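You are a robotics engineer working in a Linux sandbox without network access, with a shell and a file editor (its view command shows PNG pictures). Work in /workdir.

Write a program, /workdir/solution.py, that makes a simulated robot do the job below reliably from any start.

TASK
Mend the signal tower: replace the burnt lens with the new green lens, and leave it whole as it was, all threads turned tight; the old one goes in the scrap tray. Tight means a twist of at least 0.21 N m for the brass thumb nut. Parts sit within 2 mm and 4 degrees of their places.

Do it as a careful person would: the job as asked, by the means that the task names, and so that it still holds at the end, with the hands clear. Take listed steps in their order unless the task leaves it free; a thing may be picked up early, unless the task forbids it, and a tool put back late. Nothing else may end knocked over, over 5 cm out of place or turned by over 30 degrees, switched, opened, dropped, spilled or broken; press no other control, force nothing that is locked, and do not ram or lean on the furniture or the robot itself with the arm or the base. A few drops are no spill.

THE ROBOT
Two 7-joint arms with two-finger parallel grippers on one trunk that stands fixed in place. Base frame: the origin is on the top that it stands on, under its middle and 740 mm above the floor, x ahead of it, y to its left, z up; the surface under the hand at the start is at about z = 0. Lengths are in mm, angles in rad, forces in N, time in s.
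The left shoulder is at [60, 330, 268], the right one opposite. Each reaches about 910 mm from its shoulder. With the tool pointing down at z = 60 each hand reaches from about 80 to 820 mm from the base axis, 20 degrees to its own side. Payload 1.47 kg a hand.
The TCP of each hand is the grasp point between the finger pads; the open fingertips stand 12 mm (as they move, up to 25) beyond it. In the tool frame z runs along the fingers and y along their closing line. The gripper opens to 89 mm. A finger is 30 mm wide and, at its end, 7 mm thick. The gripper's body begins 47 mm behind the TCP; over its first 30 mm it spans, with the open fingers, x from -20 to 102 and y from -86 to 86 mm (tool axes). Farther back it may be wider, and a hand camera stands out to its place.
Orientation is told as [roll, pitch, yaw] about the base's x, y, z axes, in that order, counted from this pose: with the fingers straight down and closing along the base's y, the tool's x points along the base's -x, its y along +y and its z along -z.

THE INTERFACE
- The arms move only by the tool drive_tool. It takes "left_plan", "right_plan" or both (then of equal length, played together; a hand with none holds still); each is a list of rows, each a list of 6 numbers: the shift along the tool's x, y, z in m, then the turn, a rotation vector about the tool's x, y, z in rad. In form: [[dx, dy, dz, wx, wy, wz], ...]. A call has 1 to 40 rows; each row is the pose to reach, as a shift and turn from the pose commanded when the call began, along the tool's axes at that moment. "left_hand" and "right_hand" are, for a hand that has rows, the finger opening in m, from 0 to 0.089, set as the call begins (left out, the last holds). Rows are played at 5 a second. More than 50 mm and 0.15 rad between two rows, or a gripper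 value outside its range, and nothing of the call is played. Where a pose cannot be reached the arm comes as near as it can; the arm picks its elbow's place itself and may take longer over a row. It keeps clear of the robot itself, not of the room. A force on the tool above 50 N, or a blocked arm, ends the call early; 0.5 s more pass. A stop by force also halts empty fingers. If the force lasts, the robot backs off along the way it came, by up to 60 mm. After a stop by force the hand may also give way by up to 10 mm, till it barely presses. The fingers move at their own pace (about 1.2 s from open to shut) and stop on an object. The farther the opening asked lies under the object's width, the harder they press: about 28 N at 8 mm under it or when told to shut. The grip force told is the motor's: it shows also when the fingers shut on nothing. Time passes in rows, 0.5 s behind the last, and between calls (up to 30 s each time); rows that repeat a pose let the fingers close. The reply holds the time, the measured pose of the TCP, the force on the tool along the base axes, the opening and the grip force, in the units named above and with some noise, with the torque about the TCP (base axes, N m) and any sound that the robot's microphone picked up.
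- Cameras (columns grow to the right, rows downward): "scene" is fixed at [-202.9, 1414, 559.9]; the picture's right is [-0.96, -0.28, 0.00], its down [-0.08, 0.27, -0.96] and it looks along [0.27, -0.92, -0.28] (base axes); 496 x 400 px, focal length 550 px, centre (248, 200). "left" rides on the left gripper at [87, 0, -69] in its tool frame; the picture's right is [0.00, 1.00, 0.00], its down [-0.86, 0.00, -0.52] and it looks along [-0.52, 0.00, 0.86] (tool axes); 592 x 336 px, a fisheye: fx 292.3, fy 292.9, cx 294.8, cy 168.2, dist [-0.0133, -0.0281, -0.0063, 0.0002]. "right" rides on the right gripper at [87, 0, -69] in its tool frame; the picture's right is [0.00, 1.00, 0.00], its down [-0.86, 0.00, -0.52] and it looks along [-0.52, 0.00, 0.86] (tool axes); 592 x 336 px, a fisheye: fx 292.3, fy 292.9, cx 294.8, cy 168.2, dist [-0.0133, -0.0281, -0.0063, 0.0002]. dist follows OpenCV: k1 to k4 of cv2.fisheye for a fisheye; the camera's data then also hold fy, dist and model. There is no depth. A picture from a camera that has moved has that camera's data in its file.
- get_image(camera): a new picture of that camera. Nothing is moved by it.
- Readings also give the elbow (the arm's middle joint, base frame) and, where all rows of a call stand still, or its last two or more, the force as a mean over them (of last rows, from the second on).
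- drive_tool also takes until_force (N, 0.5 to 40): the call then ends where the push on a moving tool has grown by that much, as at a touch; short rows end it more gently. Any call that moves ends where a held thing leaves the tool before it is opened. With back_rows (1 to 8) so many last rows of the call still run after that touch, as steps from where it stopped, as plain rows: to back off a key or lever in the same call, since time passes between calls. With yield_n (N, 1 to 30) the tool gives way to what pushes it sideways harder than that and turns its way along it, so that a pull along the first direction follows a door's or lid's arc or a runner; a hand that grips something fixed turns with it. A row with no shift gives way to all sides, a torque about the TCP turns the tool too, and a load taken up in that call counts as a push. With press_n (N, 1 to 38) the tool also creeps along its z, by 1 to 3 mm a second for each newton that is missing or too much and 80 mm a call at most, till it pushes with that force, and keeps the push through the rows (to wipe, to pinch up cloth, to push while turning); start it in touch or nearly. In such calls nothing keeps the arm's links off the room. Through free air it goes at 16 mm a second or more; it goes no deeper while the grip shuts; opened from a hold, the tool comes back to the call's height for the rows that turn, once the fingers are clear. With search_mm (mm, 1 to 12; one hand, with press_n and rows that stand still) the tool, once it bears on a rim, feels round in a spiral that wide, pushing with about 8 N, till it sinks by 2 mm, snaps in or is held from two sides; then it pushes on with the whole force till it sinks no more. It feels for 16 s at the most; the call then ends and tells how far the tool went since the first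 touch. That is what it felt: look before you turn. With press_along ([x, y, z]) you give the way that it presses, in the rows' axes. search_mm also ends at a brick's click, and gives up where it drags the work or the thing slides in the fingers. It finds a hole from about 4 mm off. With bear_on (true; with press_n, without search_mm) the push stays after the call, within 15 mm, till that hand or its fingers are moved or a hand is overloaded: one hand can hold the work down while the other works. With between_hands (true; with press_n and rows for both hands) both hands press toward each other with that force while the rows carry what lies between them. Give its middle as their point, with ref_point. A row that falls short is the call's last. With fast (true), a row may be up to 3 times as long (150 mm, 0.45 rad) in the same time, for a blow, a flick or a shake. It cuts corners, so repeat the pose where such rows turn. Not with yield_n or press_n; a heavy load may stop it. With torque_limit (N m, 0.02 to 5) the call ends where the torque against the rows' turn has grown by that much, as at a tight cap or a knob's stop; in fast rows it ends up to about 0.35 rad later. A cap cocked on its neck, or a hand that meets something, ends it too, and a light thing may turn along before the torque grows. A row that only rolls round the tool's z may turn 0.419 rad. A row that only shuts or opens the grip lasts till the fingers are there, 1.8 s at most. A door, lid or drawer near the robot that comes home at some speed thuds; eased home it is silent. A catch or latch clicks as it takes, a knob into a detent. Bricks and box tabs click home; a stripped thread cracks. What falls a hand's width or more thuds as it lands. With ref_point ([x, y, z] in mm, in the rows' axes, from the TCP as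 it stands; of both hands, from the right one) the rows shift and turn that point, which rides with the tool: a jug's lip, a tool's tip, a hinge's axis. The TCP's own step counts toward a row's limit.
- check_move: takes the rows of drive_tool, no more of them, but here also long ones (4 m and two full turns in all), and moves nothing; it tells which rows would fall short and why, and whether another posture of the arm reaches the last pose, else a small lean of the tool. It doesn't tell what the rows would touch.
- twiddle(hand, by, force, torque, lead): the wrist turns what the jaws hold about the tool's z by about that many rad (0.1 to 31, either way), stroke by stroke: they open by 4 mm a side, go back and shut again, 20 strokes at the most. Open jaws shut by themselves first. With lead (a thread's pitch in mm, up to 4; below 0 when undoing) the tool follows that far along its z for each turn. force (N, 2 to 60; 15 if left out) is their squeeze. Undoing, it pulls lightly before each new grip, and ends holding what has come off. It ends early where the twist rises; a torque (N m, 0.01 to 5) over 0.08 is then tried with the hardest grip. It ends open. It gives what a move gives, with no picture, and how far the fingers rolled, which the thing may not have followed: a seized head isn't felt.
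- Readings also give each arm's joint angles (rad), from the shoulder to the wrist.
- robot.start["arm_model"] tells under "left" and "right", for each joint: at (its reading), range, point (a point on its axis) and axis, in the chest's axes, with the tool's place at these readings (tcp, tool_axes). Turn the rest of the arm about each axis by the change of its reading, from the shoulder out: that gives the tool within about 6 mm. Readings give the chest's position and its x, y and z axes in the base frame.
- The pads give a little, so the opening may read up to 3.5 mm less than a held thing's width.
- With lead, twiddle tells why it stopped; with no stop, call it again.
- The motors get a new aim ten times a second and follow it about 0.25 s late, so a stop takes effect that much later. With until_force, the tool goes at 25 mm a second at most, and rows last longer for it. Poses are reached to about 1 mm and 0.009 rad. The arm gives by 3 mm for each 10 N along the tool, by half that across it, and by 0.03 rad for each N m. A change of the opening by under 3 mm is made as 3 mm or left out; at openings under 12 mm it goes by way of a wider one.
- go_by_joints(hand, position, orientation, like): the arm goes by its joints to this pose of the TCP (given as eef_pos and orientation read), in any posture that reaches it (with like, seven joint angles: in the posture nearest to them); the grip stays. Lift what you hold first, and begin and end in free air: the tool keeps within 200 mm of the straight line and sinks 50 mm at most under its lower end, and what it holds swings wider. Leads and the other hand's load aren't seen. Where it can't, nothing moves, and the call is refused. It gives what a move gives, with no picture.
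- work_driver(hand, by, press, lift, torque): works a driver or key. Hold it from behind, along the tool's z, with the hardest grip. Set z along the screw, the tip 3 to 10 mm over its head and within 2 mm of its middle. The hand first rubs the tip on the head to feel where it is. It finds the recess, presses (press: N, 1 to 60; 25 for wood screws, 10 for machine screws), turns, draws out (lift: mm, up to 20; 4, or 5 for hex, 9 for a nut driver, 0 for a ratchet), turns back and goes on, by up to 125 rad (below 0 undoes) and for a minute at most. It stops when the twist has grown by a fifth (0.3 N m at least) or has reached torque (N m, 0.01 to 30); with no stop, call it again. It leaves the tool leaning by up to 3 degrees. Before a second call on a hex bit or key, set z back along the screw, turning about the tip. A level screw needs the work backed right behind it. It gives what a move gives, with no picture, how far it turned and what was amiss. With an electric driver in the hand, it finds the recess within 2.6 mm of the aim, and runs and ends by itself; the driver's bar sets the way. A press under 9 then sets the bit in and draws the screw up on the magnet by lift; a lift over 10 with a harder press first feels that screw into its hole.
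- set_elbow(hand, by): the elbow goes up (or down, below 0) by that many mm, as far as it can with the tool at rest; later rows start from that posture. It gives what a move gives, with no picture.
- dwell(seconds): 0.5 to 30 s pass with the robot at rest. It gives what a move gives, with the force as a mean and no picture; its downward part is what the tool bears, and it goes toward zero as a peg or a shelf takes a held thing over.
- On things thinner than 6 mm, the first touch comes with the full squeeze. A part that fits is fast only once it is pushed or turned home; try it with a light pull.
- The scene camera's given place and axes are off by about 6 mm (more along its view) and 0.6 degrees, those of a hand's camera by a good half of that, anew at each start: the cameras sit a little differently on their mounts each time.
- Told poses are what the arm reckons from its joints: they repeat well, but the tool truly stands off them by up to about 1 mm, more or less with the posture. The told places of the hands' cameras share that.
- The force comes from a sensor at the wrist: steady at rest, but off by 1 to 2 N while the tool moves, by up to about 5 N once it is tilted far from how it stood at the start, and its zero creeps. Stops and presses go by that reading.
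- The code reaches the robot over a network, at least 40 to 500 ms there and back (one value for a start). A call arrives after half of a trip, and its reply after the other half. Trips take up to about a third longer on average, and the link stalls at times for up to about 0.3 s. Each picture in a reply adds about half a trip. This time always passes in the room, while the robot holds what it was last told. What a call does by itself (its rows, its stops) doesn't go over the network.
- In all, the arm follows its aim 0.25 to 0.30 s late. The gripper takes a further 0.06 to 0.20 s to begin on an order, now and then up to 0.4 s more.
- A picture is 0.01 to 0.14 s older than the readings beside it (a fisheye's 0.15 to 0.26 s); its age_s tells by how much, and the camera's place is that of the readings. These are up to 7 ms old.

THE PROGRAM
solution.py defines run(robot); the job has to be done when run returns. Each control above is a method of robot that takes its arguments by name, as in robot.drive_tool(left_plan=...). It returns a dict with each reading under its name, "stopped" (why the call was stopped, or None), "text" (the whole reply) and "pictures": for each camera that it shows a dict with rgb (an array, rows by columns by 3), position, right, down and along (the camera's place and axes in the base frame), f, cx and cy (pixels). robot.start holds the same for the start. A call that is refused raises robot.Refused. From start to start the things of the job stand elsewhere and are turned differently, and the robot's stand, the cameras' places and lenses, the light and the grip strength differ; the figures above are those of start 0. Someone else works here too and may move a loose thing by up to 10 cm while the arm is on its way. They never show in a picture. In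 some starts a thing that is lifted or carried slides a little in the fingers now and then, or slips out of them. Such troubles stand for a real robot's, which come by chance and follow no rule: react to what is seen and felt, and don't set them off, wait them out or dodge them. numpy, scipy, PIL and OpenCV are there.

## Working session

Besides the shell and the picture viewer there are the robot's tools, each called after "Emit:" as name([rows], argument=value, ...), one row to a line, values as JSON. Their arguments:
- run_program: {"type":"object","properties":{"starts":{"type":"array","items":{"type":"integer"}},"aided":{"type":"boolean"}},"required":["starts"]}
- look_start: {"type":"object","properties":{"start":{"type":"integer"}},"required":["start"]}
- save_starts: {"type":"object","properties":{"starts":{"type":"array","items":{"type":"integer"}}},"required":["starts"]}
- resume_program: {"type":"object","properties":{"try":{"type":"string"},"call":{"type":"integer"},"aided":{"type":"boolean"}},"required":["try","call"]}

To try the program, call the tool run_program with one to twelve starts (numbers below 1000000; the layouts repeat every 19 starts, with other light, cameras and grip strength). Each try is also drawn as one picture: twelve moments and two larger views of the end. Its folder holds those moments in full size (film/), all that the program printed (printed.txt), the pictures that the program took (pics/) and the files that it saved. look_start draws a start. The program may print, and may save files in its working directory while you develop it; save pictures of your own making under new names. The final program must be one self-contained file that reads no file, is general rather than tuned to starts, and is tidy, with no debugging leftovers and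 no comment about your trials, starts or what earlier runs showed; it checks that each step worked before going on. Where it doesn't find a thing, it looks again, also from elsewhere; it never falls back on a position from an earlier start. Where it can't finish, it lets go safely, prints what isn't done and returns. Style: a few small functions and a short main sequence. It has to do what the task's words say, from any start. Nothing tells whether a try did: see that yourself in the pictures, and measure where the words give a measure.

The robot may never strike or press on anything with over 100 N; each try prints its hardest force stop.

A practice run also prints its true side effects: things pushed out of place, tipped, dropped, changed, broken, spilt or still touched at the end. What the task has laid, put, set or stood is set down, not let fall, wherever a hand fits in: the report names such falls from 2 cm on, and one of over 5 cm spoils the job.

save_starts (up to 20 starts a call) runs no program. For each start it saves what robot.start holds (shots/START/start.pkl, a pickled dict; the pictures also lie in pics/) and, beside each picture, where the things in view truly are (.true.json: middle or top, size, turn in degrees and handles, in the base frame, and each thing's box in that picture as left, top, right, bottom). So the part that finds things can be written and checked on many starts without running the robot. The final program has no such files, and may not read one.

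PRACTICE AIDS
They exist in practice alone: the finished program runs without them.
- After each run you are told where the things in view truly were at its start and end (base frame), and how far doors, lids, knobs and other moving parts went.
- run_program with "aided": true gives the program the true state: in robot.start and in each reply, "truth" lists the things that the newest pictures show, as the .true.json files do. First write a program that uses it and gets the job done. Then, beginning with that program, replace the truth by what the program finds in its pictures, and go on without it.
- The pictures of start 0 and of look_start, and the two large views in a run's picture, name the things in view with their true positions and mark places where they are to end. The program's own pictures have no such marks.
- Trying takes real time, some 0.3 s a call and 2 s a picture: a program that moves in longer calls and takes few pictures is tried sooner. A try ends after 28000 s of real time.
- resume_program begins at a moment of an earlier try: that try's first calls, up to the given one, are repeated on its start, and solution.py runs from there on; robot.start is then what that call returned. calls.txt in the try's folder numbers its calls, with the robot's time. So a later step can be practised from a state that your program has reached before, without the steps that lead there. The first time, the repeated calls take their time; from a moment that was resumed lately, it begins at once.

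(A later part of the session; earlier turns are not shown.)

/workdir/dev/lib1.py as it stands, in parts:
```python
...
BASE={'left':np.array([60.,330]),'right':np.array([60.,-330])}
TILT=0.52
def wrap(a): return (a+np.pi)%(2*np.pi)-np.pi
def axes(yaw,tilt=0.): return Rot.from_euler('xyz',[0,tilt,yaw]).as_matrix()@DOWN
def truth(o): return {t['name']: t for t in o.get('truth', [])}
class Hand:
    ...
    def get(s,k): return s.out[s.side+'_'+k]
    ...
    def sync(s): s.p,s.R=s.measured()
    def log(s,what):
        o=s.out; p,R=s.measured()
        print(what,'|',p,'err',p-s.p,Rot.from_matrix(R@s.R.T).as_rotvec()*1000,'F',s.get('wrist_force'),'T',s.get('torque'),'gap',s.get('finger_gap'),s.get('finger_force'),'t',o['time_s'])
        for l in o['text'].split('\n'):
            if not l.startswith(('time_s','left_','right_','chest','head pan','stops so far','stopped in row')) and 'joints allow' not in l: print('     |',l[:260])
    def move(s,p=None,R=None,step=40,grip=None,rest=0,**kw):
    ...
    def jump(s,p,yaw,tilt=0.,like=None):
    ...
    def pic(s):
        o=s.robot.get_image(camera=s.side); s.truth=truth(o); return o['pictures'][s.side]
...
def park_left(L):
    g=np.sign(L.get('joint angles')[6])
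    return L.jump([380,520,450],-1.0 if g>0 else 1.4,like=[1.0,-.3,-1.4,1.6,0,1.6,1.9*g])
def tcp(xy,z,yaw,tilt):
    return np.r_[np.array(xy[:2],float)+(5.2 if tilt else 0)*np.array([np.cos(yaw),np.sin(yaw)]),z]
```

```bash
cd /workdir && sed -e 's/\] \[[^]]*\] F/] F/' runs/013_start3/log.txt | cut -c1-290 | tail -n +9; tail -3 runs/013_start3/calls.txt
```

```text
jump [0.459, -0.56, 0.34, 2.443, 0.723, 1.323, -1.812] | [188.5  -3.9 279.3] err [-0.12 -0.17 -0.7 ] F [0.3, -0.2, 0.0] T [0.0, 0.01, 0.01] gap 49.2 27.2 t 427.2
--- offset [2. 0.]
jump [0.339, -0.517, 0.497, 2.557, 0.831, 1.197, -1.941] | [190.4  -3.2 216.5] err [-0.22  0.53  0.5 ] F [0.7, 0.0, 0.3] T [-0.04, 0.03, 0.04] gap 49.2 27.1 t 428.4
move | [189.8  -3.2 206.9] err [-0.82  0.53  8.9 ] F [-0.3, -0.1, 0.8] T [-0.04, 0.01, 0.02] gap 49.2 26.5 t 430.7
move | [188.7  -4.4 127.4] err [ -1.1  -1.2 -79.5] F [0.3, -0.1, 0.1] T [0.0, 0.0, 0.02] gap 49.2 26.7 t 439.4
     | the right tool went since the first touch: [-1.3, -1.1, -79.6]
move | [189.   -3.9 216.3] err [0.3 0.5 0.3] F [0.5, -0.1, 0.0] T [-0.01, 0.02, 0.03] gap 49.2 27.2 t 444.1
--- offset [ 0. -3.]
jump [0.257, -0.557, 0.56, 2.566, 0.867, 1.239, -1.974] | [188.5  -6.9 215.9] err [-0.12 -0.17 -0.1 ] F [0.4, -0.1, 0.1] T [-0.01, 0.02, 0.02] gap 49.2 27.5 t 445.9
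move | [188.8  -5.9 208. ] err [ 0.18  0.83 10.  ] F [0.7, 2.1, 1.5] T [0.07, 0.04, 0.03] gap 49.2 27.0 t 448.2
move | [188.6  -2.8 127.8] err [ -0.2   3.1 -80.2] F [0.3, -0.3, 0.5] T [0.08, 0.01, 0.02] gap 49.2 27.0 t 457.1
     | the right tool went since the first touch: [-0.4, 2.7, -79.5]
move | [189.   -2.8 216.1] err [0.4 0.  0.1] F [0.3, 0.0, 0.1] T [-0.02, 0.0, 0.01] gap 49.2 26.8 t 461.7
--- offset [-4.  0.]
jump [0.298, -0.552, 0.539, 2.569, 0.86, 1.22, -1.951] | [184.6  -3.9 216.1] err [-0.02 -0.17  0.1 ] F [0.2, -0.1, 0.4] T [-0.03, -0.02, 0.01] gap 49.2 27.9 t 463.4
move | [185.1  -3.7 209.4] err [ 0.48  0.03 11.4 ] F [0.9, 0.0, 0.5] T [-0.03, -0.05, 0.0] gap 49.2 26.6 t 465.6
move | [188.6  -3.2 129.7] err [  3.5   0.5 -79.7] F [0.3, -0.1, 0.3] T [-0.03, -0.01, 0.02] gap 49.2 27.3 t 474.7
     | the right tool went since the first touch: [1.5, 0.3, -77.6]
move | [188.6  -2.4 216.2] err [0.  0.8 0.2] F [0.2, 0.0, -0.1] T [-0.02, -0.01, 0.01] gap 49.2 26.9 t 479.2
--- offset [3. 3.]
jump [0.316, -0.515, 0.518, 2.555, 0.845, 1.197, -1.951] | [191.9  -1.1 216. ] err [ 0.28 -0.37  0.  ] F [0.4, 0.1, 0.2] T [-0.06, 0.0, 0.03] gap 49.2 26.8 t 481.0
move | [191.6  -1.3 209.5] err [-0.02 -0.57 11.5 ] F [0.3, -0.1, 1.2] T [-0.04, -0.01, 0.02] gap 49.2 26.9 t 482.9
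move | [188.5  -4.  129.9] err [ -3.1  -2.7 -79.6] F [0.1, -0.1, 0.1] T [-0.02, -0.03, 0.01] gap 49.2 27.2 t 493.1
     | the right tool went since the first touch: [-3.8, -3.3, -79.7]
move | [188.4  -4.6 215.8] err [-0.1 -0.6 -0.2] F [-0.1, 0.3, -0.1] T [-0.05, -0.04, 0.02] gap 49.2 27.5 t 497.6
--- offset [0. 0.]
jump [0.349, -0.518, 0.49, 2.559, 0.827, 1.197, -1.934] | [188.7  -3.4 216.6] err [0.08 0.33 0.6 ] F [0.0, 0.3, -0.1] T [-0.05, -0.03, 0.02] gap 49.2 27.0 t 499.6
move | [189.   -3.2 197.8] err [ 0.38  0.53 -0.2 ] F [0.0, 0.1, 0.2] T [-0.04, -0.04, 0.01] gap 49.2 27.0 t 502.3
move | [188.9  -3.2 216. ] err [0.28 0.53 0.  ] F [-0.1, 0.1, 0.0] T [-0.03, -0.05, 0.0] gap 49.2 27.3 t 504.0
move | [188.6  -4.3  75.4] err [-0.02 -0.57  5.4 ] F [0.0, 0.0, 1.3] T [-0.05, 0.03, 0.01] gap 49.2 27.6 t 511.7
move | [188.8  -4.3  75.3] err [ 0.2  0.  -0.1] F [0.2, 0.1, 0.4] T [-0.03, 0.0, 0.02] gap 66.4 0.1 t 513.9
move | [188.4  -3.1 280.7] err [-0.22  0.63  0.7 ] F [0.1, 0.3, 0.6] T [-0.06, -0.03, 0.02] gap 66.4 0.1 t 517.3
===== (399, -10)
jump [0.565, -0.253, 0.01, 2.278, 0.569, 0.904, -1.307] | [399.4 -15.4 279.4] err [ 0.4 -0.2 -0.6] F [0.6, -0.5, -0.3] T [0.07, 0.06, 0.02] gap 66.4 0.1 t 519.1
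move | [399.  -15.9  94.8] err [-0.  -0.7 -0.3] F [0.1, 0.1, 0.3] T [-0.03, 0.0, 0.01] gap 66.4 0.0 t 521.4
move | [398.7 -15.2  35. ] err [-0.3 -0.  -0.1] F [0.1, 0.0, 0.3] T [-0.03, 0.01, 0.01] gap 66.4 0.1 t 525.8
move | [398.8 -15.1  35.1] err [-0.2  0.1  0. ] F [0.2, 0.0, 0.8] T [-0.04, 0.01, 0.02] gap 48.4 27.3 t 528.8
move | [398.5 -15.1  64.7] err [-0.5  0.1 -0.4] F [0.2, -0.3, -0.2] T [0.02, 0.02, 0.01] gap 48.4 27.3 t 530.8
move | [398.3 -15.3 280.1] err [-0.7 -0.1  0.1] F [0.2, 0.1, 0.3] T [-0.06, 0.01, 0.02] gap 48.4 27.1 t 532.9
jump [0.457, -0.565, 0.342, 2.445, 0.726, 1.323, -1.808] | [188.1  -4.4 279.9] err [-0.52 -0.67 -0.1 ] F [0.4, 0.0, 0.0] T [-0.03, 0.01, 0.03] gap 48.4 27.1 t 534.8
move | [188.2  -4.1 220.2] err [-0.42 -0.37  0.1 ] F [0.1, 0.2, 0.2] T [-0.06, -0.04, 0.02] gap 48.4 27.0 t 536.5
move | [188.6  -3.4 199.7] err [-0.02  0.33 -0.4 ] F [0.1, 0.0, 0.2] T [-0.04, -0.03, 0.02] gap 48.4 28.0 t 540.0
move | [189.2  -3.2 111.2] err [0.58 0.53 5.1 ] F [0.3, -0.4, 1.4] T [-0.02, -0.02, 0.01] gap 48.4 27.3 t 545.2
move | [189.2  -3.2 111.2] err [0. 0. 0.] F [0.1, -0.1, 0.8] T [-0.04, -0.04, 0.0] gap 65.6 0.0 t 547.3
move | [187.8  -5.4 280.6] err [-0.82 -1.67  0.6 ] F [0.2, 0.1, 0.8] T [-0.05, -0.03, 0.02] gap 65.6 0.0 t 550.3
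===== (400, -90)
jump [0.134, -0.384, 0.208, 2.358, 0.656, 1.075, -1.536] | [400.7 -96.  280.6] err [ 0.7 -0.8  0.6] F [0.2, -0.2, 0.6] T [-0.01, 0.01, 0.01] gap 65.6 0.0 t 551.7
move | [399.4 -95.4  94.8] err [-0.6 -0.2 -0.3] F [0.1, -0.4, 0.4] T [0.03, 0.0, 0.0] gap 65.6 0.1 t 554.1
move | [399.5 -95.5  34.9] err [-0.5 -0.3 -0.2] F [0.1, -0.2, 0.3] T [0.01, 0.01, 0.02] gap 65.6 0.0 t 558.5
move | [399.7 -95.5  35.1] err [-0.3 -0.3  0. ] F [0.0, -0.2, 0.7] T [-0.01, 0.0, 0.01] gap 48.4 26.9 t 561.3
move | [399.8 -95.5  65.3] err [-0.2 -0.3  0.2] F [0.1, 0.0, -0.1] T [0.0, 0.01, 0.01] gap 48.4 27.3 t 563.3
move | [399.9 -95.7 280.5] err [-0.1 -0.5  0.5] F [-0.2, -0.4, 0.0] T [0.03, -0.04, -0.02] gap 48.4 27.0 t 565.6
jump [0.464, -0.555, 0.337, 2.438, 0.717, 1.325, -1.805] | [189.5  -4.1 280. ] err [ 0.88 -0.37  0.  ] F [0.3, 0.0, 0.3] T [-0.04, -0.02, 0.02] gap 48.4 26.9 t 568.1
move | [188.5  -3.4 220.1] err [-0.12  0.33  0.  ] F [-0.3, -0.1, 0.3] T [-0.03, -0.08, -0.01] gap 48.4 27.0 t 570.6
move | [188.5  -3.9 199.7] err [-0.12 -0.17 -0.4 ] F [0.0, -0.1, 0.2] T [-0.03, -0.04, 0.0] gap 48.4 27.6 t 574.0
move | [189.   -3.9 147.6] err [ 0.38 -0.17  5.5 ] F [0.1, -0.5, 1.3] T [0.01, -0.04, 0.0] gap 48.4 27.6 t 577.6
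move | [189.   -3.9 147.5] err [ 0.   0.  -0.1] F [0.1, -0.1, 0.8] T [-0.02, -0.03, 0.01] gap 65.6 0.1 t 579.6
move | [188.5  -4.5 279.8] err [-0.12 -0.77 -0.2 ] F [-0.1, -0.1, 0.6] T [-0.01, -0.04, -0.01] gap 65.6 0.0 t 582.4
===== (399, -170)
jump [0.632, -0.353, -0.168, 2.239, -0.056, 1.251, -1.079] | [ 399.  -170.2  279.9] err [ 0.  -0.2 -0.1] F [-0.2, 0.5, 0.2] T [-0.06, -0.04, 0.01] gap 65.6 0.1 t 584.4
move | [ 399.2 -170.3   88.8] err [ 0.2 -0.3  0.3] F [-0.2, 0.3, 0.5] T [-0.04, -0.03, 0.0] gap 65.6 0.1 t 586.7
move | [ 399.1 -169.9   28.6] err [0.1 0.1 0.1] F [0.1, 0.4, 0.7] T [-0.07, 0.0, 0.0] gap 65.6 0.2 t 591.1
move | [ 399.2 -169.8   28.8] err [0.2 0.2 0.3] F [0.0, 0.7, 1.0] T [-0.11, -0.01, 0.0] gap 48.4 27.2 t 593.9
move | [ 398.9 -170.2   58.9] err [-0.1 -0.2  0.4] F [0.1, 0.4, 0.5] T [-0.07, 0.0, 0.0] gap 48.4 27.0 t 595.9
move | [ 398.8 -170.2  278.9] err [-0.2 -0.2 -1.1] F [0.0, 0.7, 0.1] T [-0.11, -0.01, 0.0] gap 48.4 27.3 t 598.0
jump [1.18, -0.422, 0.024, 2.3, 0.005, 1.267, -1.14] | [186.   -0.4 280. ] err [ 1.  -0.4  0. ] F [0.0, 0.4, 0.4] T [-0.06, 0.0, 0.0] gap 48.4 27.7 t 600.5
move | [184.9  -0.2 213.3] err [-0.1 -0.2 -0.2] F [0.0, 0.6, 0.6] T [-0.08, -0.01, 0.0] gap 48.4 27.6 t 603.1
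move | [185.3   0.5 192.9] err [ 0.3  0.5 -0.6] F [0.0, 0.4, 0.6] T [-0.05, -0.01, 0.01] gap 48.4 27.9 t 606.7
move | [185.    0.3 177.6] err [0.  0.3 6.1] F [-0.1, 0.5, 1.4] T [-0.08, -0.01, 0.0] gap 48.4 26.9 t 608.8
move | [185.    0.2 177.6] err [ 0.  -0.1  0. ] F [-0.1, 0.5, 0.6] T [-0.07, -0.02, 0.01] gap 65.6 0.1 t 610.9
move | [184.8  -0.8 279.8] err [-0.2 -0.8 -0.2] F [-0.2, 0.7, 0.4] T [-0.11, -0.04, 0.0] gap 65.6 0.1 t 613.4
===== nut
jump [0.749, -0.483, -0.426, 2.306, -0.201, 1.283, -1.148] | [ 401.3 -248.   280.2] err [0.3 1.  0.2] F [-0.1, 0.5, 0.9] T [-0.08, -0.02, 0.0] gap 65.6 0.0 t 615.8
move | [ 401.  -248.1   86.9] err [ 0.   0.9 -0.1] F [-0.3, 0.5, 0.8] T [-0.08, -0.05, 0.0] gap 39.6 0.1 t 618.1
move | [ 401.3 -248.9   27.4] err [0.3 0.1 0.4] F [0.2, 0.7, 1.0] T [-0.1, 0.02, 0.0] gap 39.6 0.1 t 623.3
move | [ 401.4 -248.8   27.3] err [0.4 0.2 0.3] F [0.1, 0.7, 1.0] T [-0.11, 0.01, 0.0] gap 27.2 28.4 t 625.7
move | [ 400.8 -249.8   57.2] err [-0.2 -0.8  0.2] F [0.0, 0.7, 0.5] T [-0.11, -0.01, 0.01] gap 27.2 28.1 t 627.6
move | [ 400.5 -249.2  279.6] err [-0.5 -0.2 -0.4] F [-0.2, 0.8, 0.1] T [-0.11, -0.04, 0.01] gap 27.2 28.0 t 629.7
jump [1.159, -0.429, 0.04, 2.306, 0.016, 1.262, -1.148] | [186.2  -1.  280.4] err [ 1.2 -1.   0.4] F [0.0, 0.7, 0.2] T [-0.1, -0.01, 0.0] gap 27.2 27.3 t 632.1
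move | [185.2  -0.3 211.9] err [ 0.2 -0.3 -0.1] F [0.0, 0.6, 0.1] T [-0.1, -0.01, 0.0] gap 27.2 27.7 t 634.5
move | [184.6   0.2 199.1] err [-0.4  0.2  9.1] F [-0.2, 0.7, 1.0] T [-0.12, -0.03, 0.01] gap 27.2 28.2 t 637.9
242 635.0 s get_image
243 637.9 s drive_tool
244 638.3 s get_image
```

```bash
cd /workdir && cat dev/lib1.py > solution.py && cat >> solution.py <<'EOF'
def main(robot):
    H=Hand(robot,'right')
    for i in range(4):
        H.out=robot.twiddle(hand='right',by=31,force=30,torque=0.3,lead=1.0); H.sync(); H.log('twiddle %s'%H.get('joint angles'))
        H.pic(); print(H.truth.get('brass thumb nut'))
        if 'twist' in H.out['text'] or H.out['stopped']: break
    print(H.out['text'])
EOF
```

```text
(no output)
```

Emit:
resume_program(try="013_start3", call=243, aided=true)

```text
start 3: the program ran to its end; ended at 794 s after 6 calls; force stops 0; side effects: none; picture: runs/014_start3/film.png
truly, at the start (base frame, mm): green lens middle [37.0, -175.0, 20.0], turned 98.0 degrees; orange lens middle [185.0, 0.0, 96.0], turned -90.0 degrees; red lens middle [185.0, 0.0, 132.0], turned -90.0 degrees; grey tower cover middle [185.0, 0.0, 157.0], turned -90.0 degrees; brass thumb nut middle [185.0, 0.0, 173.0], turned -90.0 degrees; burnt lens middle [185.0, 0.0, 60.0], turned -90.0 degrees; scrap tray top [251.0, -191.0, 4.0], turned -106.0 degrees; scrap tray middle [251.0, -191.0, 18.0], turned -106.0 degrees
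truly, at the end (base frame, mm): green lens middle [185.0, 0.0, 60.0], turned 25.0 degrees; orange lens middle [185.0, 1.0, 96.0], turned -91.0 degrees; red lens middle [185.0, 0.0, 132.0], turned -91.0 degrees; grey tower cover middle [185.0, 0.0, 157.0], turned -90.0 degrees; brass thumb nut middle [185.0, 0.0, 173.0], turned -123.0 degrees; burnt lens middle [250.0, -191.0, 24.0], turned -62.0 degrees; scrap tray top [251.0, -191.0, 4.0], turned -106.0 degrees; scrap tray middle [251.0, -191.0, 18.0], turned -106.0 degrees; leaflet middle [335.0, 352.0, 133.0], turned -108.0 degrees
```

```bash
cd /workdir && sed -e 's/\] \[[^]]*\] F/] F/' runs/014_start3/log.txt | cut -c1-400; tail -3 runs/014_start3/calls.txt
```

```text
twiddle [0.086, -0.702, 0.984, 2.463, 0.625, 1.183, 3.065] | [185.4   0.  196.2] err [0. 0. 0.] F [0.2, 0.6, 0.6] T [-0.09, 0.03, 0.0] gap 41.6 0.0 t 704.1
     | fingers rolled: 20.42
     | strokes: 7
{'name': 'brass thumb nut', 'centre': [185.0, 0.0, 176.0], 'size': [28.0, 27.0, 15.0], 'yaw': 172.0, 'tilt': 0, 'foot_top_z': [169.0, 184.0]}
twiddle [0.075, -0.717, 1.0, 2.47, 0.641, 1.185, 3.072] | [184.7  -0.5 193.3] err [0. 0. 0.] F [-0.1, 0.6, 0.5] T [-0.09, -0.02, 0.0] gap 41.6 0.1 t 767.5
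     | fingers rolled: 15.708
     | strokes: 6
{'name': 'brass thumb nut', 'centre': [185.0, 0.0, 174.0], 'size': [28.0, 27.0, 15.0], 'yaw': -8.0, 'tilt': 0, 'foot_top_z': [166.0, 181.0]}
twiddle [0.471, -0.473, 0.688, 2.501, 0.335, 1.03, 1.335] | [185.6  -0.5 191.7] err [0. 0. 0.] F [-0.4, 0.4, 0.5] T [-0.06, -0.07, 0.0] gap 41.6 0.1 t 793.5
     | fingers rolled: 2.025
     | strokes: 3
     | stopped: the twist at the wrist rose to the torque asked for
{'name': 'brass thumb nut', 'centre': [185.0, 0.0, 173.0], 'size': [28.0, 27.0, 15.0], 'yaw': -123.0, 'tilt': 0, 'foot_top_z': [166.0, 181.0]}
time_s: 793.5
left_eef_pos: [380.1, 519.8, 449.9]
left_orientation: [0.002, 0.002, -1.002]
left_wrist_force: [0.2, 0.0, 0.6]
left_mean force: [0.19, 0.01, 0.57]
left_torque: [-0.01, 0.04, -0.01]
left_finger_gap: 88.8
left_finger_force: 0.0
left_joint angles: [0.663, -0.492, -0.808, 1.665, -0.361, 1.815, 1.967]
left_elbow: [-0.0, 425.0, 542.8]
right_eef_pos: [185.6, -0.5, 191.7]
right_orientation: [-0.011, 0.009, 2.737]
right_wrist_force: [-0.4, 0.4, 0.5]
right_mean force: [-0.28, 0.38, 0.4]
right_torque: [-0.06, -0.07, 0.0]
right_finger_gap: 41.6
right_finger_force: 0.1
right_joint angles: [0.471, -0.473, 0.688, 2.501, 0.335, 1.03, 1.335]
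right_elbow: [-42.1, -345.0, 546.7]
chest position: [0.0, 0.0, 268.1]
chest axes: [[1.0, 0.0, 0.0], [0.0, 1.0, 0.0], [0.0, 0.0, 1.0]]
head pan, tilt: [-0.311, 1.194]
stops so far: 1, the hardest at 50 N
fingers rolled: 2.025
strokes: 3
stopped: the twist at the wrist rose to the torque asked for
247 768.0 s get_image
248 793.5 s twiddle
249 793.9 s get_image
```

```bash
cd /workdir && cat dev/lib1.py > solution.py && cat >> solution.py <<'EOF'
def main(robot):
    H=Hand(robot,'right')
    def nut():
        H.pic(); t=H.truth.get('brass thumb nut'); print('   nut',t and (t['centre'],t['yaw']))
    H.move(grip=0); nut()
    for i in range(12):
        H.move(R=H.R@Rot.from_rotvec([0,0,0.04]).as_matrix(),rest=1); nut()
    H.move(grip=40)
    for tq in (0.3,0.45,0.7,1.2):
        H.out=robot.twiddle(hand='right',by=6,force=30,torque=tq,lead=1.0); H.sync(); H.log('twiddle %s'%tq); nut()
EOF
```

```text
(no output)
```

Emit:
resume_program(try="014_start3", call=248, aided=true)

```text
start 3: the program ran to its end; ended at 941 s after 35 calls; force stops 0; side effects: none; picture: runs/015_start3/film.png
truly, at the start (base frame, mm): green lens middle [37.0, -175.0, 20.0], turned 98.0 degrees; orange lens middle [185.0, 0.0, 96.0], turned -90.0 degrees; red lens middle [185.0, 0.0, 132.0], turned -90.0 degrees; grey tower cover middle [185.0, 0.0, 157.0], turned -90.0 degrees; brass thumb nut middle [185.0, 0.0, 173.0], turned -90.0 degrees; burnt lens middle [185.0, 0.0, 60.0], turned -90.0 degrees; scrap tray top [251.0, -191.0, 4.0], turned -106.0 degrees; scrap tray middle [251.0, -191.0, 18.0], turned -106.0 degrees
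truly, at the end (base frame, mm): green lens middle [185.0, 0.0, 60.0], turned 25.0 degrees; orange lens middle [185.0, 1.0, 96.0], turned -91.0 degrees; red lens middle [185.0, 0.0, 132.0], turned -91.0 degrees; grey tower cover middle [185.0, 0.0, 157.0], turned -91.0 degrees; brass thumb nut middle [185.0, 0.0, 173.0], turned -167.0 degrees; burnt lens middle [250.0, -191.0, 24.0], turned -62.0 degrees; scrap tray top [251.0, -191.0, 4.0], turned -106.0 degrees; scrap tray middle [251.0, -191.0, 18.0], turned -106.0 degrees; leaflet middle [335.0, 352.0, 133.0], turned -108.0 degrees
```

```bash
cd /workdir && sed -e 's/err .* F/F/' runs/015_start3/log.txt | cut -c1-300
```

```text
move | [185.7  -0.3 192.2] F [-0.4, 0.5, 0.8] T [-0.03, -0.04, -0.05] gap 27.6 28.0 t 795.2
   nut ([185.0, 0.0, 173.0], -123.0)
move | [185.8  -0.3 192.1] F [-0.5, -0.4, 0.5] T [-0.01, -0.15, 0.24] gap 27.6 28.0 t 797.2
   nut ([185.0, 0.0, 173.0], -123.0)
move | [185.8  -0.4 191.8] F [0.1, 0.4, 0.4] T [-0.14, -0.01, 0.21] gap 27.6 27.7 t 799.1
   nut ([185.0, 0.0, 173.0], -124.0)
move | [185.5  -0.3 191.6] F [-0.4, 0.8, 0.4] T [-0.07, -0.09, 0.15] gap 27.6 27.8 t 801.8
   nut ([185.0, 0.0, 173.0], -124.0)
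move | [185.4  -0.3 191.5] F [0.4, 3.3, -0.7] T [-0.12, 0.0, 0.21] gap 28.1 28.2 t 803.8
   nut ([185.0, 0.0, 173.0], -124.0)
move | [185.6  -0.4 191.4] F [-2.3, 2.5, 0.0] T [-0.11, 0.05, 0.14] gap 28.1 27.7 t 805.8
   nut ([185.0, 0.0, 173.0], -124.0)
move | [185.7  -0.4 191.4] F [-0.1, 2.1, -0.5] T [-0.11, -0.01, 0.14] gap 28.1 27.6 t 807.8
   nut ([185.0, 0.0, 173.0], -124.0)
move | [185.3  -0.2 191.4] F [-0.2, 2.7, -0.6] T [-0.17, -0.03, 0.16] gap 27.6 27.8 t 809.7
   nut ([185.0, 0.0, 173.0], -124.0)
move | [185.5  -0.5 191.3] F [-2.7, 1.9, 0.4] T [-0.06, -0.03, 0.08] gap 27.6 27.9 t 811.6
   nut ([185.0, 0.0, 173.0], -124.0)
move | [185.6  -0.7 191.4] F [0.4, 2.1, -2.0] T [-0.06, -0.07, 0.03] gap 27.6 27.9 t 814.3
   nut ([185.0, 0.0, 173.0], -124.0)
move | [185.5  -0.6 191.5] F [1.0, 2.1, -2.9] T [-0.2, 0.07, 0.09] gap 27.2 27.3 t 816.2
   nut ([185.0, 0.0, 173.0], -125.0)
move | [185.3  -0.4 191.6] F [0.2, 2.1, -2.9] T [-0.12, 0.02, 0.19] gap 27.2 27.5 t 818.1
   nut ([185.0, 0.0, 173.0], -125.0)
move | [185.3  -0.4 191.7] F [0.8, 1.5, -3.2] T [-0.11, 0.01, 0.28] gap 27.2 28.0 t 820.0
   nut ([185.0, 0.0, 173.0], -125.0)
move | [185.2  -0.8 192.5] F [-0.1, 0.7, 0.2] T [-0.1, -0.02, 0.0] gap 39.2 0.1 t 822.9
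twiddle 0.3 | [185.5  -0.2 191.3] F [-0.4, 0.7, 0.2] T [-0.1, -0.07, 0.0] gap 41.6 0.0 t 851.8
     | fingers rolled: 2.234
     | strokes: 4
     | stopped: the twist at the wrist rose to the torque asked for
   nut ([185.0, 0.0, 173.0], -138.0)
twiddle 0.45 | [184.8   0.5 191. ] F [-0.4, 1.0, 0.4] T [-0.14, -0.06, 0.0] gap 41.2 0.0 t 883.0
     | fingers rolled: 3.491
     | strokes: 4
     | stopped: it turns too hard, or the strokes slip, at about 0.42 N m
   nut ([185.0, 0.0, 173.0], -160.0)
twiddle 0.7 | [186.2  -0.4 191.3] F [-0.6, 0.7, 0.5] T [-0.1, -0.11, 0.01] gap 41.6 0.0 t 912.9
     | fingers rolled: 6.004
     | strokes: 3
   nut ([185.0, 0.0, 173.0], -166.0)
twiddle 1.2 | [185.4   0.  191.1] F [-0.5, 0.9, 0.0] T [-0.13, -0.08, -0.01] gap 41.2 0.0 t 940.1
     | fingers rolled: 1.798
     | strokes: 4
     | stopped: it turns too hard, or the strokes slip, at about 0.46 N m
   nut ([185.0, 0.0, 173.0], -167.0)
```

```bash
cd /workdir && cat dev/lib1.py > solution.py && cat >> solution.py <<'EOF'
HAND=np.array([(0,38,8,16),(0,-38,8,16),(0,46,-15,18),(0,-46,-15,18),(0,56,-45,24),(0,-56,-45,24),(0,0,-100,50),(-45,0,-105,25),(88,0,-82,22),(0,0,-170,45),(0,0,-240,60)],float)
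K={}; PICS=[]
def see(H):
    p=H.pic(); PICS.append((p,H.truth,H.p.copy(),H.R.copy(),H.get('finger_gap')))
    for n,t in H.truth.items():
        if 'centre' not in t: continue
        if n in K and (np.linalg.norm(np.subtract(K[n]['centre'],t['centre']))>1.5 or abs(K[n]['tilt']-t['tilt'])>1): print('   CHANGED',n,t['centre'],t['tilt'])
        K[n]=t
def obstacles(skip):
    o=[(0,0,55,120),(50,0,35,120),(-30,0,40,700),(60,330,90,600),(60,-330,90,600),(*K['T'],38,185)]
    for n,t in K.items():
        if n in(skip,'T'): continue
        c=np.array(t['centre'][:2]); a=np.radians(t['yaw']); u=np.array([np.cos(a),np.sin(a)]); v=np.array([-u[1],u[0]])
        if n=='leaflet': o+=[(*(c+i*u+j*v),30,265) for i in range(-180,181,45) for j in(-66,0,66)]
        elif n=='scrap tray': o+=[(*(c+i*u+j*v),25,36) for i in (-42,0,42) for j in(-32,32)]
        else: o.append((*c,25,t['foot_top_z'][1]))
    return np.array(o,float)
def options(xy,z,tilt,skip,sides=('right','left')):
    O=obstacles(skip); out=[]
    for side in sides:
      for yaw in np.arange(-15,17)*np.pi/16:
        R=axes(yaw,tilt); p=tcp(xy,z,yaw,tilt); S=p+HAND[:,:3]@R.T
        dxy=np.maximum(np.linalg.norm(S[:,None,:2]-O[None,:,:2],axis=2)-O[:,2],0); dz=np.maximum(S[:,2:3]-O[:,3],0)
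        c=min((np.hypot(dxy,dz)-HAND[:,3:]).min(),(545-S[:,0]-HAND[:,3]).min())
        d=(p-247*R[:,2])[:2]-BASE[side]; az=np.arctan2(d[1],d[0]); r=np.hypot(*d)
        if abs(wrap(yaw-az))<0.3 or r<200: continue
        out.append((min(c,30)-max(0,260-r)*0.2-2*abs(wrap(yaw+1.57))-(15 if side=='left' else 0),c,side,yaw))
    return sorted(out,reverse=True)
def reach(hands,xy,z,tilt,skip,sides=('right',)):
    for sc,c,side,yaw in options(xy,z,tilt,skip,sides)[:10]:
        H=hands[side]
        if H.jump(tcp(xy,280,yaw,tilt),yaw,tilt):
            o=H.robot.check_move(**{side+'_plan':[np.r_[H.R.T@[0,0,(z-280)/1000*k],0,0,0].tolist() for k in (.5,1)]})
            if 'every row' in o['text']: print('chosen',side,round(yaw,2),'clear',round(c)); return H,yaw
            print(o['text'][:150])
    raise RuntimeError('no reach')
GR={'brass thumb nut':(27,0,40),'grey tower cover':(28.5,0,66)}
def gr(n): return GR.get(n,(35.1,TILT,66))
def pick(hands,n):
    print('===== pick',n)
    z,tilt,op=gr(n)
    for k in range(3):
        xy=np.array(K[n]['centre'][:2])
        H,yaw=reach(hands,xy,z,tilt,n); see(H)
        H.move(tcp(xy,z+60,yaw,tilt),grip=op,rest=2); see(H)
        if np.linalg.norm(xy-K[n]['centre'][:2])<2: break
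        H.move(tcp(xy,280,yaw,tilt))
    H.move(tcp(xy,z,yaw,tilt),step=10,until_force=8,rest=2); see(H)
    H.move(grip=0); see(H)
    H.move(tcp(xy,280,yaw,tilt)); see(H)
    held(H)
def held(H):
    if H.out['stopped'] or H.get('finger_gap')<20:
        H.robot.dwell(seconds=2); see(H); H.move([H.p[0],H.p[1],350]); see(H)
        raise RuntimeError('lost')
def put(hands,n,xy,floor=0):
    print('===== put',n,xy)
    z,tilt,op=gr(n)
    try: H,yaw=reach(hands,xy,z+floor,tilt,n if not floor else 'scrap tray')
    except RuntimeError: held(hands['right']); raise
    held(H); see(H)
    H.move(tcp(xy,z+floor+15,yaw,tilt)); held(H); see(H)
    H.move(tcp(xy,z+floor-6,yaw,tilt),step=3,until_force=4)
    H.move(grip=op); see(H)
    H.move(tcp(xy,280,yaw,tilt)); see(H)
YAW=-0.8
def take(H,n,z0):
    print('===== take',n)
    z,tilt,op=gr(n); T=K['T']
    H.jump(tcp(T,280,YAW,tilt),YAW,tilt)
    H.move(tcp(T,220,YAW,tilt),grip=op,rest=2); see(H)
    H.move(tcp(T,z0+z,YAW,tilt),step=10,until_force=8,rest=2); see(H)
    H.move(grip=0); see(H)
    H.move(tcp(T,220,YAW,tilt),step=15); held(H); see(H)
    H.move(tcp(T,280,YAW,tilt)); held(H)
def fit(H,n,z0):
    print('===== fit',n)
    z,tilt,op=gr(n); T=K['T']
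    H.jump(tcp(T,280,YAW,tilt),YAW,tilt); held(H); see(H)
    H.move(tcp(T,175+z+8,YAW,tilt),rest=2); held(H); see(H)
    if n=='brass thumb nut':
        H.move(tcp(T,190,YAW,tilt),step=2,until_force=4); see(H); return
    if H.move(tcp(T,175+z-10,YAW,tilt),step=2,until_force=4):
        H.move(rest=3,press_n=8,search_mm=5,press_along=(H.R.T@[0,0,-1.]).tolist())
    H.move(tcp(T,z0+z-5,YAW,tilt),step=5,until_force=8); see(H)
    H.move(grip=op); see(H)
    H.move(tcp(T,280,YAW,tilt),step=25)
def main(robot):
    try: job(robot)
    finally: pickle.dump(PICS,open('pics.pkl','wb'))
def job(robot):
    L=Hand(robot,'left'); H=Hand(robot,'right'); hands={'left':L,'right':H}
    park_left(L)
    for p,y in (([300,-150,400],-1.2),([290,110,400],-1.2),([150,30,400],-0.6)):
        H.jump(p,y,TILT); see(H)
    T=K['T']=np.array(K['brass thumb nut']['centre'][:2])
    spots=[]
    O=obstacles(None)
    for x in (410,):
        for y in range(40,-400,-10):
            if (np.linalg.norm(O[:,:2]-[x,y],axis=1)-O[:,2]).min()>65 and all(abs(y-s[1])>=80 for s in spots): spots.append((x,y))
    print(spots)
    n='brass thumb nut'
    for y in (-0.8,-2.4,-3.9):
        H.jump([*T,280],y); H.move([*T,225],grip=40,rest=2); see(H); H.move([*T,280])
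    H.jump([*T,280],-2.4)
    H.move([*T,193],step=10,until_force=8,rest=2); see(H)
    for i in range(5):
        H.out=robot.twiddle(hand='right',by=-31,force=30,lead=-1.0); H.sync(); H.log('twiddle %s'%H.get('joint angles')); see(H)
        if 'come off' in H.out['text']: break
    else: raise RuntimeError('nut')
    H.move([*T,280],step=15); held(H); see(H)
    put(hands,n,spots[3])
    for (n,z0),s in zip((('grey tower cover',148),('red lens',112),('orange lens',76)),spots[2::-1]):
        take(H,n,z0); put(hands,n,s)
    take(H,'burnt lens',40); put(hands,'burnt lens',K['scrap tray']['centre'][:2],4)
    for n,z0 in (('green lens',40),('orange lens',76),('red lens',112),('grey tower cover',148),('brass thumb nut',166)):
        pick(hands,n); fit(H,n,z0)
    for i in range(6):
        H.out=robot.twiddle(hand='right',by=31,force=30,torque=0.35,lead=1.0); H.sync(); H.log('twiddle %s'%H.get('joint angles')); see(H)
        if 'stopped: ' in H.out['text']: break
    H.move([*T,280]); see(H)
EOF
cp solution.py dev/aided1.py
```

```text
(no output)
```

Emit:
run_program(starts=[38,39,40,42,43,44], aided=true)

```text
start 38: the program ran to its end; ended at 657 s after 232 calls; force stops 0; side effects: none; picture: runs/016_start38/film.png
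truly, at the start (base frame, mm): green lens middle [60.0, 106.0, 20.0], turned -24.0 degrees; orange lens middle [185.0, 150.0, 96.0], turned -90.0 degrees; red lens middle [185.0, 150.0, 132.0], turned -90.0 degrees; grey tower cover middle [185.0, 150.0, 157.0], turned -90.0 degrees; brass thumb nut middle [185.0, 150.0, 173.0], turned -90.0 degrees; burnt lens middle [185.0, 150.0, 60.0], turned -90.0 degrees; scrap tray top [274.0, -138.0, 4.0], turned -106.0 degrees; leaflet middle [425.0, 445.0, 133.0], turned -89.0 degrees; scrap tray middle [274.0, -138.0, 18.0], turned -106.0 degrees
truly, at the end (base frame, mm): green lens middle [185.0, 150.0, 60.0], turned -20.0 degrees; orange lens middle [185.0, 150.0, 96.0], turned -90.0 degrees; red lens middle [185.0, 151.0, 132.0], turned -91.0 degrees; grey tower cover middle [185.0, 151.0, 157.0], turned -90.0 degrees; brass thumb nut middle [185.0, 150.0, 173.0], turned 160.0 degrees; burnt lens middle [275.0, -139.0, 24.0], turned -112.0 degrees; scrap tray top [274.0, -138.0, 4.0], turned -106.0 degrees; leaflet middle [425.0, 445.0, 133.0], turned -89.0 degrees; scrap tray middle [274.0, -138.0, 18.0], turned -106.0 degrees

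start 39: the program ran to its end; ended at 638 s after 229 calls; force stops 0; side effects: none; picture: runs/016_start39/film.png
truly, at the start (base frame, mm): green lens middle [150.0, -129.0, 20.0], turned -4.0 degrees; orange lens middle [185.0, 150.0, 96.0], turned -90.0 degrees; red lens middle [185.0, 150.0, 132.0], turned -90.0 degrees; grey tower cover middle [185.0, 150.0, 157.0], turned -90.0 degrees; brass thumb nut middle [185.0, 150.0, 173.0], turned -90.0 degrees; burnt lens middle [185.0, 150.0, 60.0], turned -90.0 degrees; scrap tray top [290.0, -143.0, 4.0], turned -99.0 degrees; scrap tray middle [290.0, -143.0, 18.0], turned -99.0 degrees
truly, at the end (base frame, mm): green lens middle [185.0, 151.0, 60.0], turned -39.0 degrees; orange lens middle [185.0, 151.0, 96.0], turned -90.0 degrees; red lens middle [185.0, 151.0, 132.0], turned -91.0 degrees; grey tower cover middle [185.0, 150.0, 157.0], turned -90.0 degrees; brass thumb nut middle [185.0, 150.0, 173.0], turned -60.0 degrees; burnt lens middle [290.0, -142.0, 24.0], turned -123.0 degrees; scrap tray top [290.0, -143.0, 4.0], turned -99.0 degrees; leaflet middle [411.0, 466.0, 133.0], turned -88.0 degrees; scrap tray middle [290.0, -143.0, 18.0], turned -99.0 degrees

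start 40: the program ran to its end; ended at 622 s after 235 calls; force stops 0; side effects: none; picture: runs/016_start40/film.png
truly, at the start (base frame, mm): green lens middle [297.0, 184.0, 20.0], turned 64.0 degrees; orange lens middle [185.0, 200.0, 96.0], turned -90.0 degrees; red lens middle [185.0, 200.0, 132.0], turned -90.0 degrees; grey tower cover middle [185.0, 200.0, 157.0], turned -90.0 degrees; brass thumb nut middle [185.0, 200.0, 173.0], turned -90.0 degrees; burnt lens middle [185.0, 200.0, 60.0], turned -90.0 degrees; scrap tray top [169.0, -38.0, 4.0], turned -80.0 degrees; leaflet middle [351.0, 520.0, 133.0], turned -73.0 degrees; scrap tray middle [169.0, -38.0, 18.0], turned -80.0 degrees
truly, at the end (base frame, mm): green lens middle [185.0, 200.0, 60.0], turned 74.0 degrees; orange lens middle [185.0, 201.0, 96.0], turned -41.0 degrees; red lens middle [186.0, 200.0, 132.0], turned -90.0 degrees; grey tower cover middle [185.0, 201.0, 157.0], turned -91.0 degrees; brass thumb nut middle [185.0, 200.0, 173.0], turned 159.0 degrees; burnt lens middle [169.0, -38.0, 24.0], turned -100.0 degrees; scrap tray top [169.0, -38.0, 4.0], turned -80.0 degrees; scrap tray middle [169.0, -38.0, 18.0], turned -80.0 degrees; leaflet middle [351.0, 520.0, 133.0], turned -73.0 degrees

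start 42: the program ran to its end; ended at 728 s after 236 calls; force stops 1, the hardest at 50 N; side effects: none; picture: runs/016_start42/film.png
truly, at the start (base frame, mm): green lens middle [25.0, -131.0, 20.0], turned -3.0 degrees; orange lens middle [185.0, 150.0, 96.0], turned -90.0 degrees; red lens middle [185.0, 150.0, 132.0], turned -90.0 degrees; grey tower cover middle [185.0, 150.0, 157.0], turned -90.0 degrees; brass thumb nut middle [185.0, 150.0, 173.0], turned -90.0 degrees; burnt lens middle [185.0, 150.0, 60.0], turned -90.0 degrees; scrap tray top [141.0, -1.0, 4.0], turned 90.0 degrees; leaflet middle [293.0, 468.0, 133.0], turned -88.0 degrees
truly, at the end (base frame, mm): green lens middle [185.0, 151.0, 60.0], turned 5.0 degrees; orange lens middle [185.0, 151.0, 96.0], turned -90.0 degrees; red lens middle [185.0, 150.0, 132.0], turned -90.0 degrees; grey tower cover middle [185.0, 151.0, 157.0], turned -152.0 degrees; brass thumb nut middle [185.0, 150.0, 173.0], turned 130.0 degrees; burnt lens middle [141.0, -1.0, 24.0], turned -79.0 degrees; scrap tray top [141.0, -1.0, 4.0], turned 90.0 degrees; scrap tray middle [141.0, -1.0, 18.0], turned 90.0 degrees; leaflet middle [293.0, 468.0, 133.0], turned -88.0 degrees

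start 43: the program crashed; ended at 428 s after 114 calls; force stops 1, the hardest at 61 N; side effects: none; picture: runs/016_start43/film.png
truly, at the start (base frame, mm): green lens middle [115.0, -215.0, 20.0], turned 28.0 degrees; orange lens middle [135.0, 50.0, 96.0], turned -90.0 degrees; red lens middle [135.0, 50.0, 132.0], turned -90.0 degrees; grey tower cover middle [135.0, 50.0, 157.0], turned -90.0 degrees; brass thumb nut middle [135.0, 50.0, 173.0], turned -90.0 degrees; burnt lens middle [135.0, 50.0, 60.0], turned -90.0 degrees; scrap tray top [212.0, -90.0, 4.0], turned -164.0 degrees
truly, at the end (base frame, mm): green lens middle [115.0, -215.0, 20.0], turned 28.0 degrees; orange lens middle [410.0, 40.0, 20.0], turned -135.0 degrees; red lens middle [410.0, -40.0, 20.0], turned -134.0 degrees; grey tower cover middle [409.0, -119.0, 9.0], turned -134.0 degrees; brass thumb nut middle [409.0, -201.0, 8.0], turned -97.0 degrees; burnt lens middle [135.0, 49.0, 60.0], turned -91.0 degrees; scrap tray top [212.0, -90.0, 4.0], turned -164.0 degrees; scrap tray middle [212.0, -90.0, 18.0], turned -164.0 degrees; leaflet middle [306.0, 368.0, 133.0], turned -83.0 degrees
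Traceback (most recent call last):
  File "solution.py", line 47, in run
    main(robot)
    ~~~~^^^^^^^
  File "solution.py", line 141, in main
    try: job(robot)
         ~~~^^^^^^^
  File "solution.py", line 168, in job
    take(H,'burnt lens',40); put(hands,'burnt lens',K['scrap tray']['centre'][:2],4)
    ~~~~^^^^^^^^^^^^^^^^^^^
  File "solution.py", line 126, in take
    H.move(tcp(T,220,YAW,tilt),step=15); held(H); see(H)
                                         ~~~~^^^
  File "solution.py", line 107, in held
    raise RuntimeError('lost')
RuntimeError: lost

start 44: the program crashed; ended at 393 s after 32 calls; force stops 0; side effects: none; picture: runs/016_start44/film.png
truly, at the start (base frame, mm): green lens middle [177.0, -246.0, 20.0], turned 12.0 degrees; orange lens middle [185.0, 0.0, 96.0], turned -90.0 degrees; red lens middle [185.0, 0.0, 132.0], turned -90.0 degrees; grey tower cover middle [185.0, 0.0, 157.0], turned -90.0 degrees; brass thumb nut middle [185.0, 0.0, 173.0], turned -90.0 degrees; burnt lens middle [185.0, 0.0, 60.0], turned -90.0 degrees; scrap tray top [293.0, -157.0, 4.0], turned -101.0 degrees; scrap tray middle [293.0, -157.0, 18.0], turned -101.0 degrees
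truly, at the end (base frame, mm): green lens middle [177.0, -246.0, 20.0], turned 12.0 degrees; orange lens middle [185.0, 0.0, 96.0], turned -90.0 degrees; red lens middle [185.0, 0.0, 132.0], turned -90.0 degrees; grey tower cover middle [185.0, 0.0, 157.0], turned -90.0 degrees; brass thumb nut middle [185.0, 0.0, 179.0], turned -178.0 degrees; burnt lens middle [185.0, 0.0, 60.0], turned -90.0 degrees; scrap tray top [293.0, -157.0, 4.0], turned -101.0 degrees; scrap tray middle [293.0, -157.0, 18.0], turned -101.0 degrees; leaflet middle [318.0, 322.0, 133.0], turned -107.0 degrees
Traceback (most recent call last):
  File "solution.py", line 47, in run
    main(robot)
    ~~~~^^^^^^^
  File "solution.py", line 141, in main
    try: job(robot)
         ~~~^^^^^^^
  File "solution.py", line 163, in job
    else: raise RuntimeError('nut')
          ^^^^^^^^^^^^^^^^^^^^^^^^^
RuntimeError: nut
```

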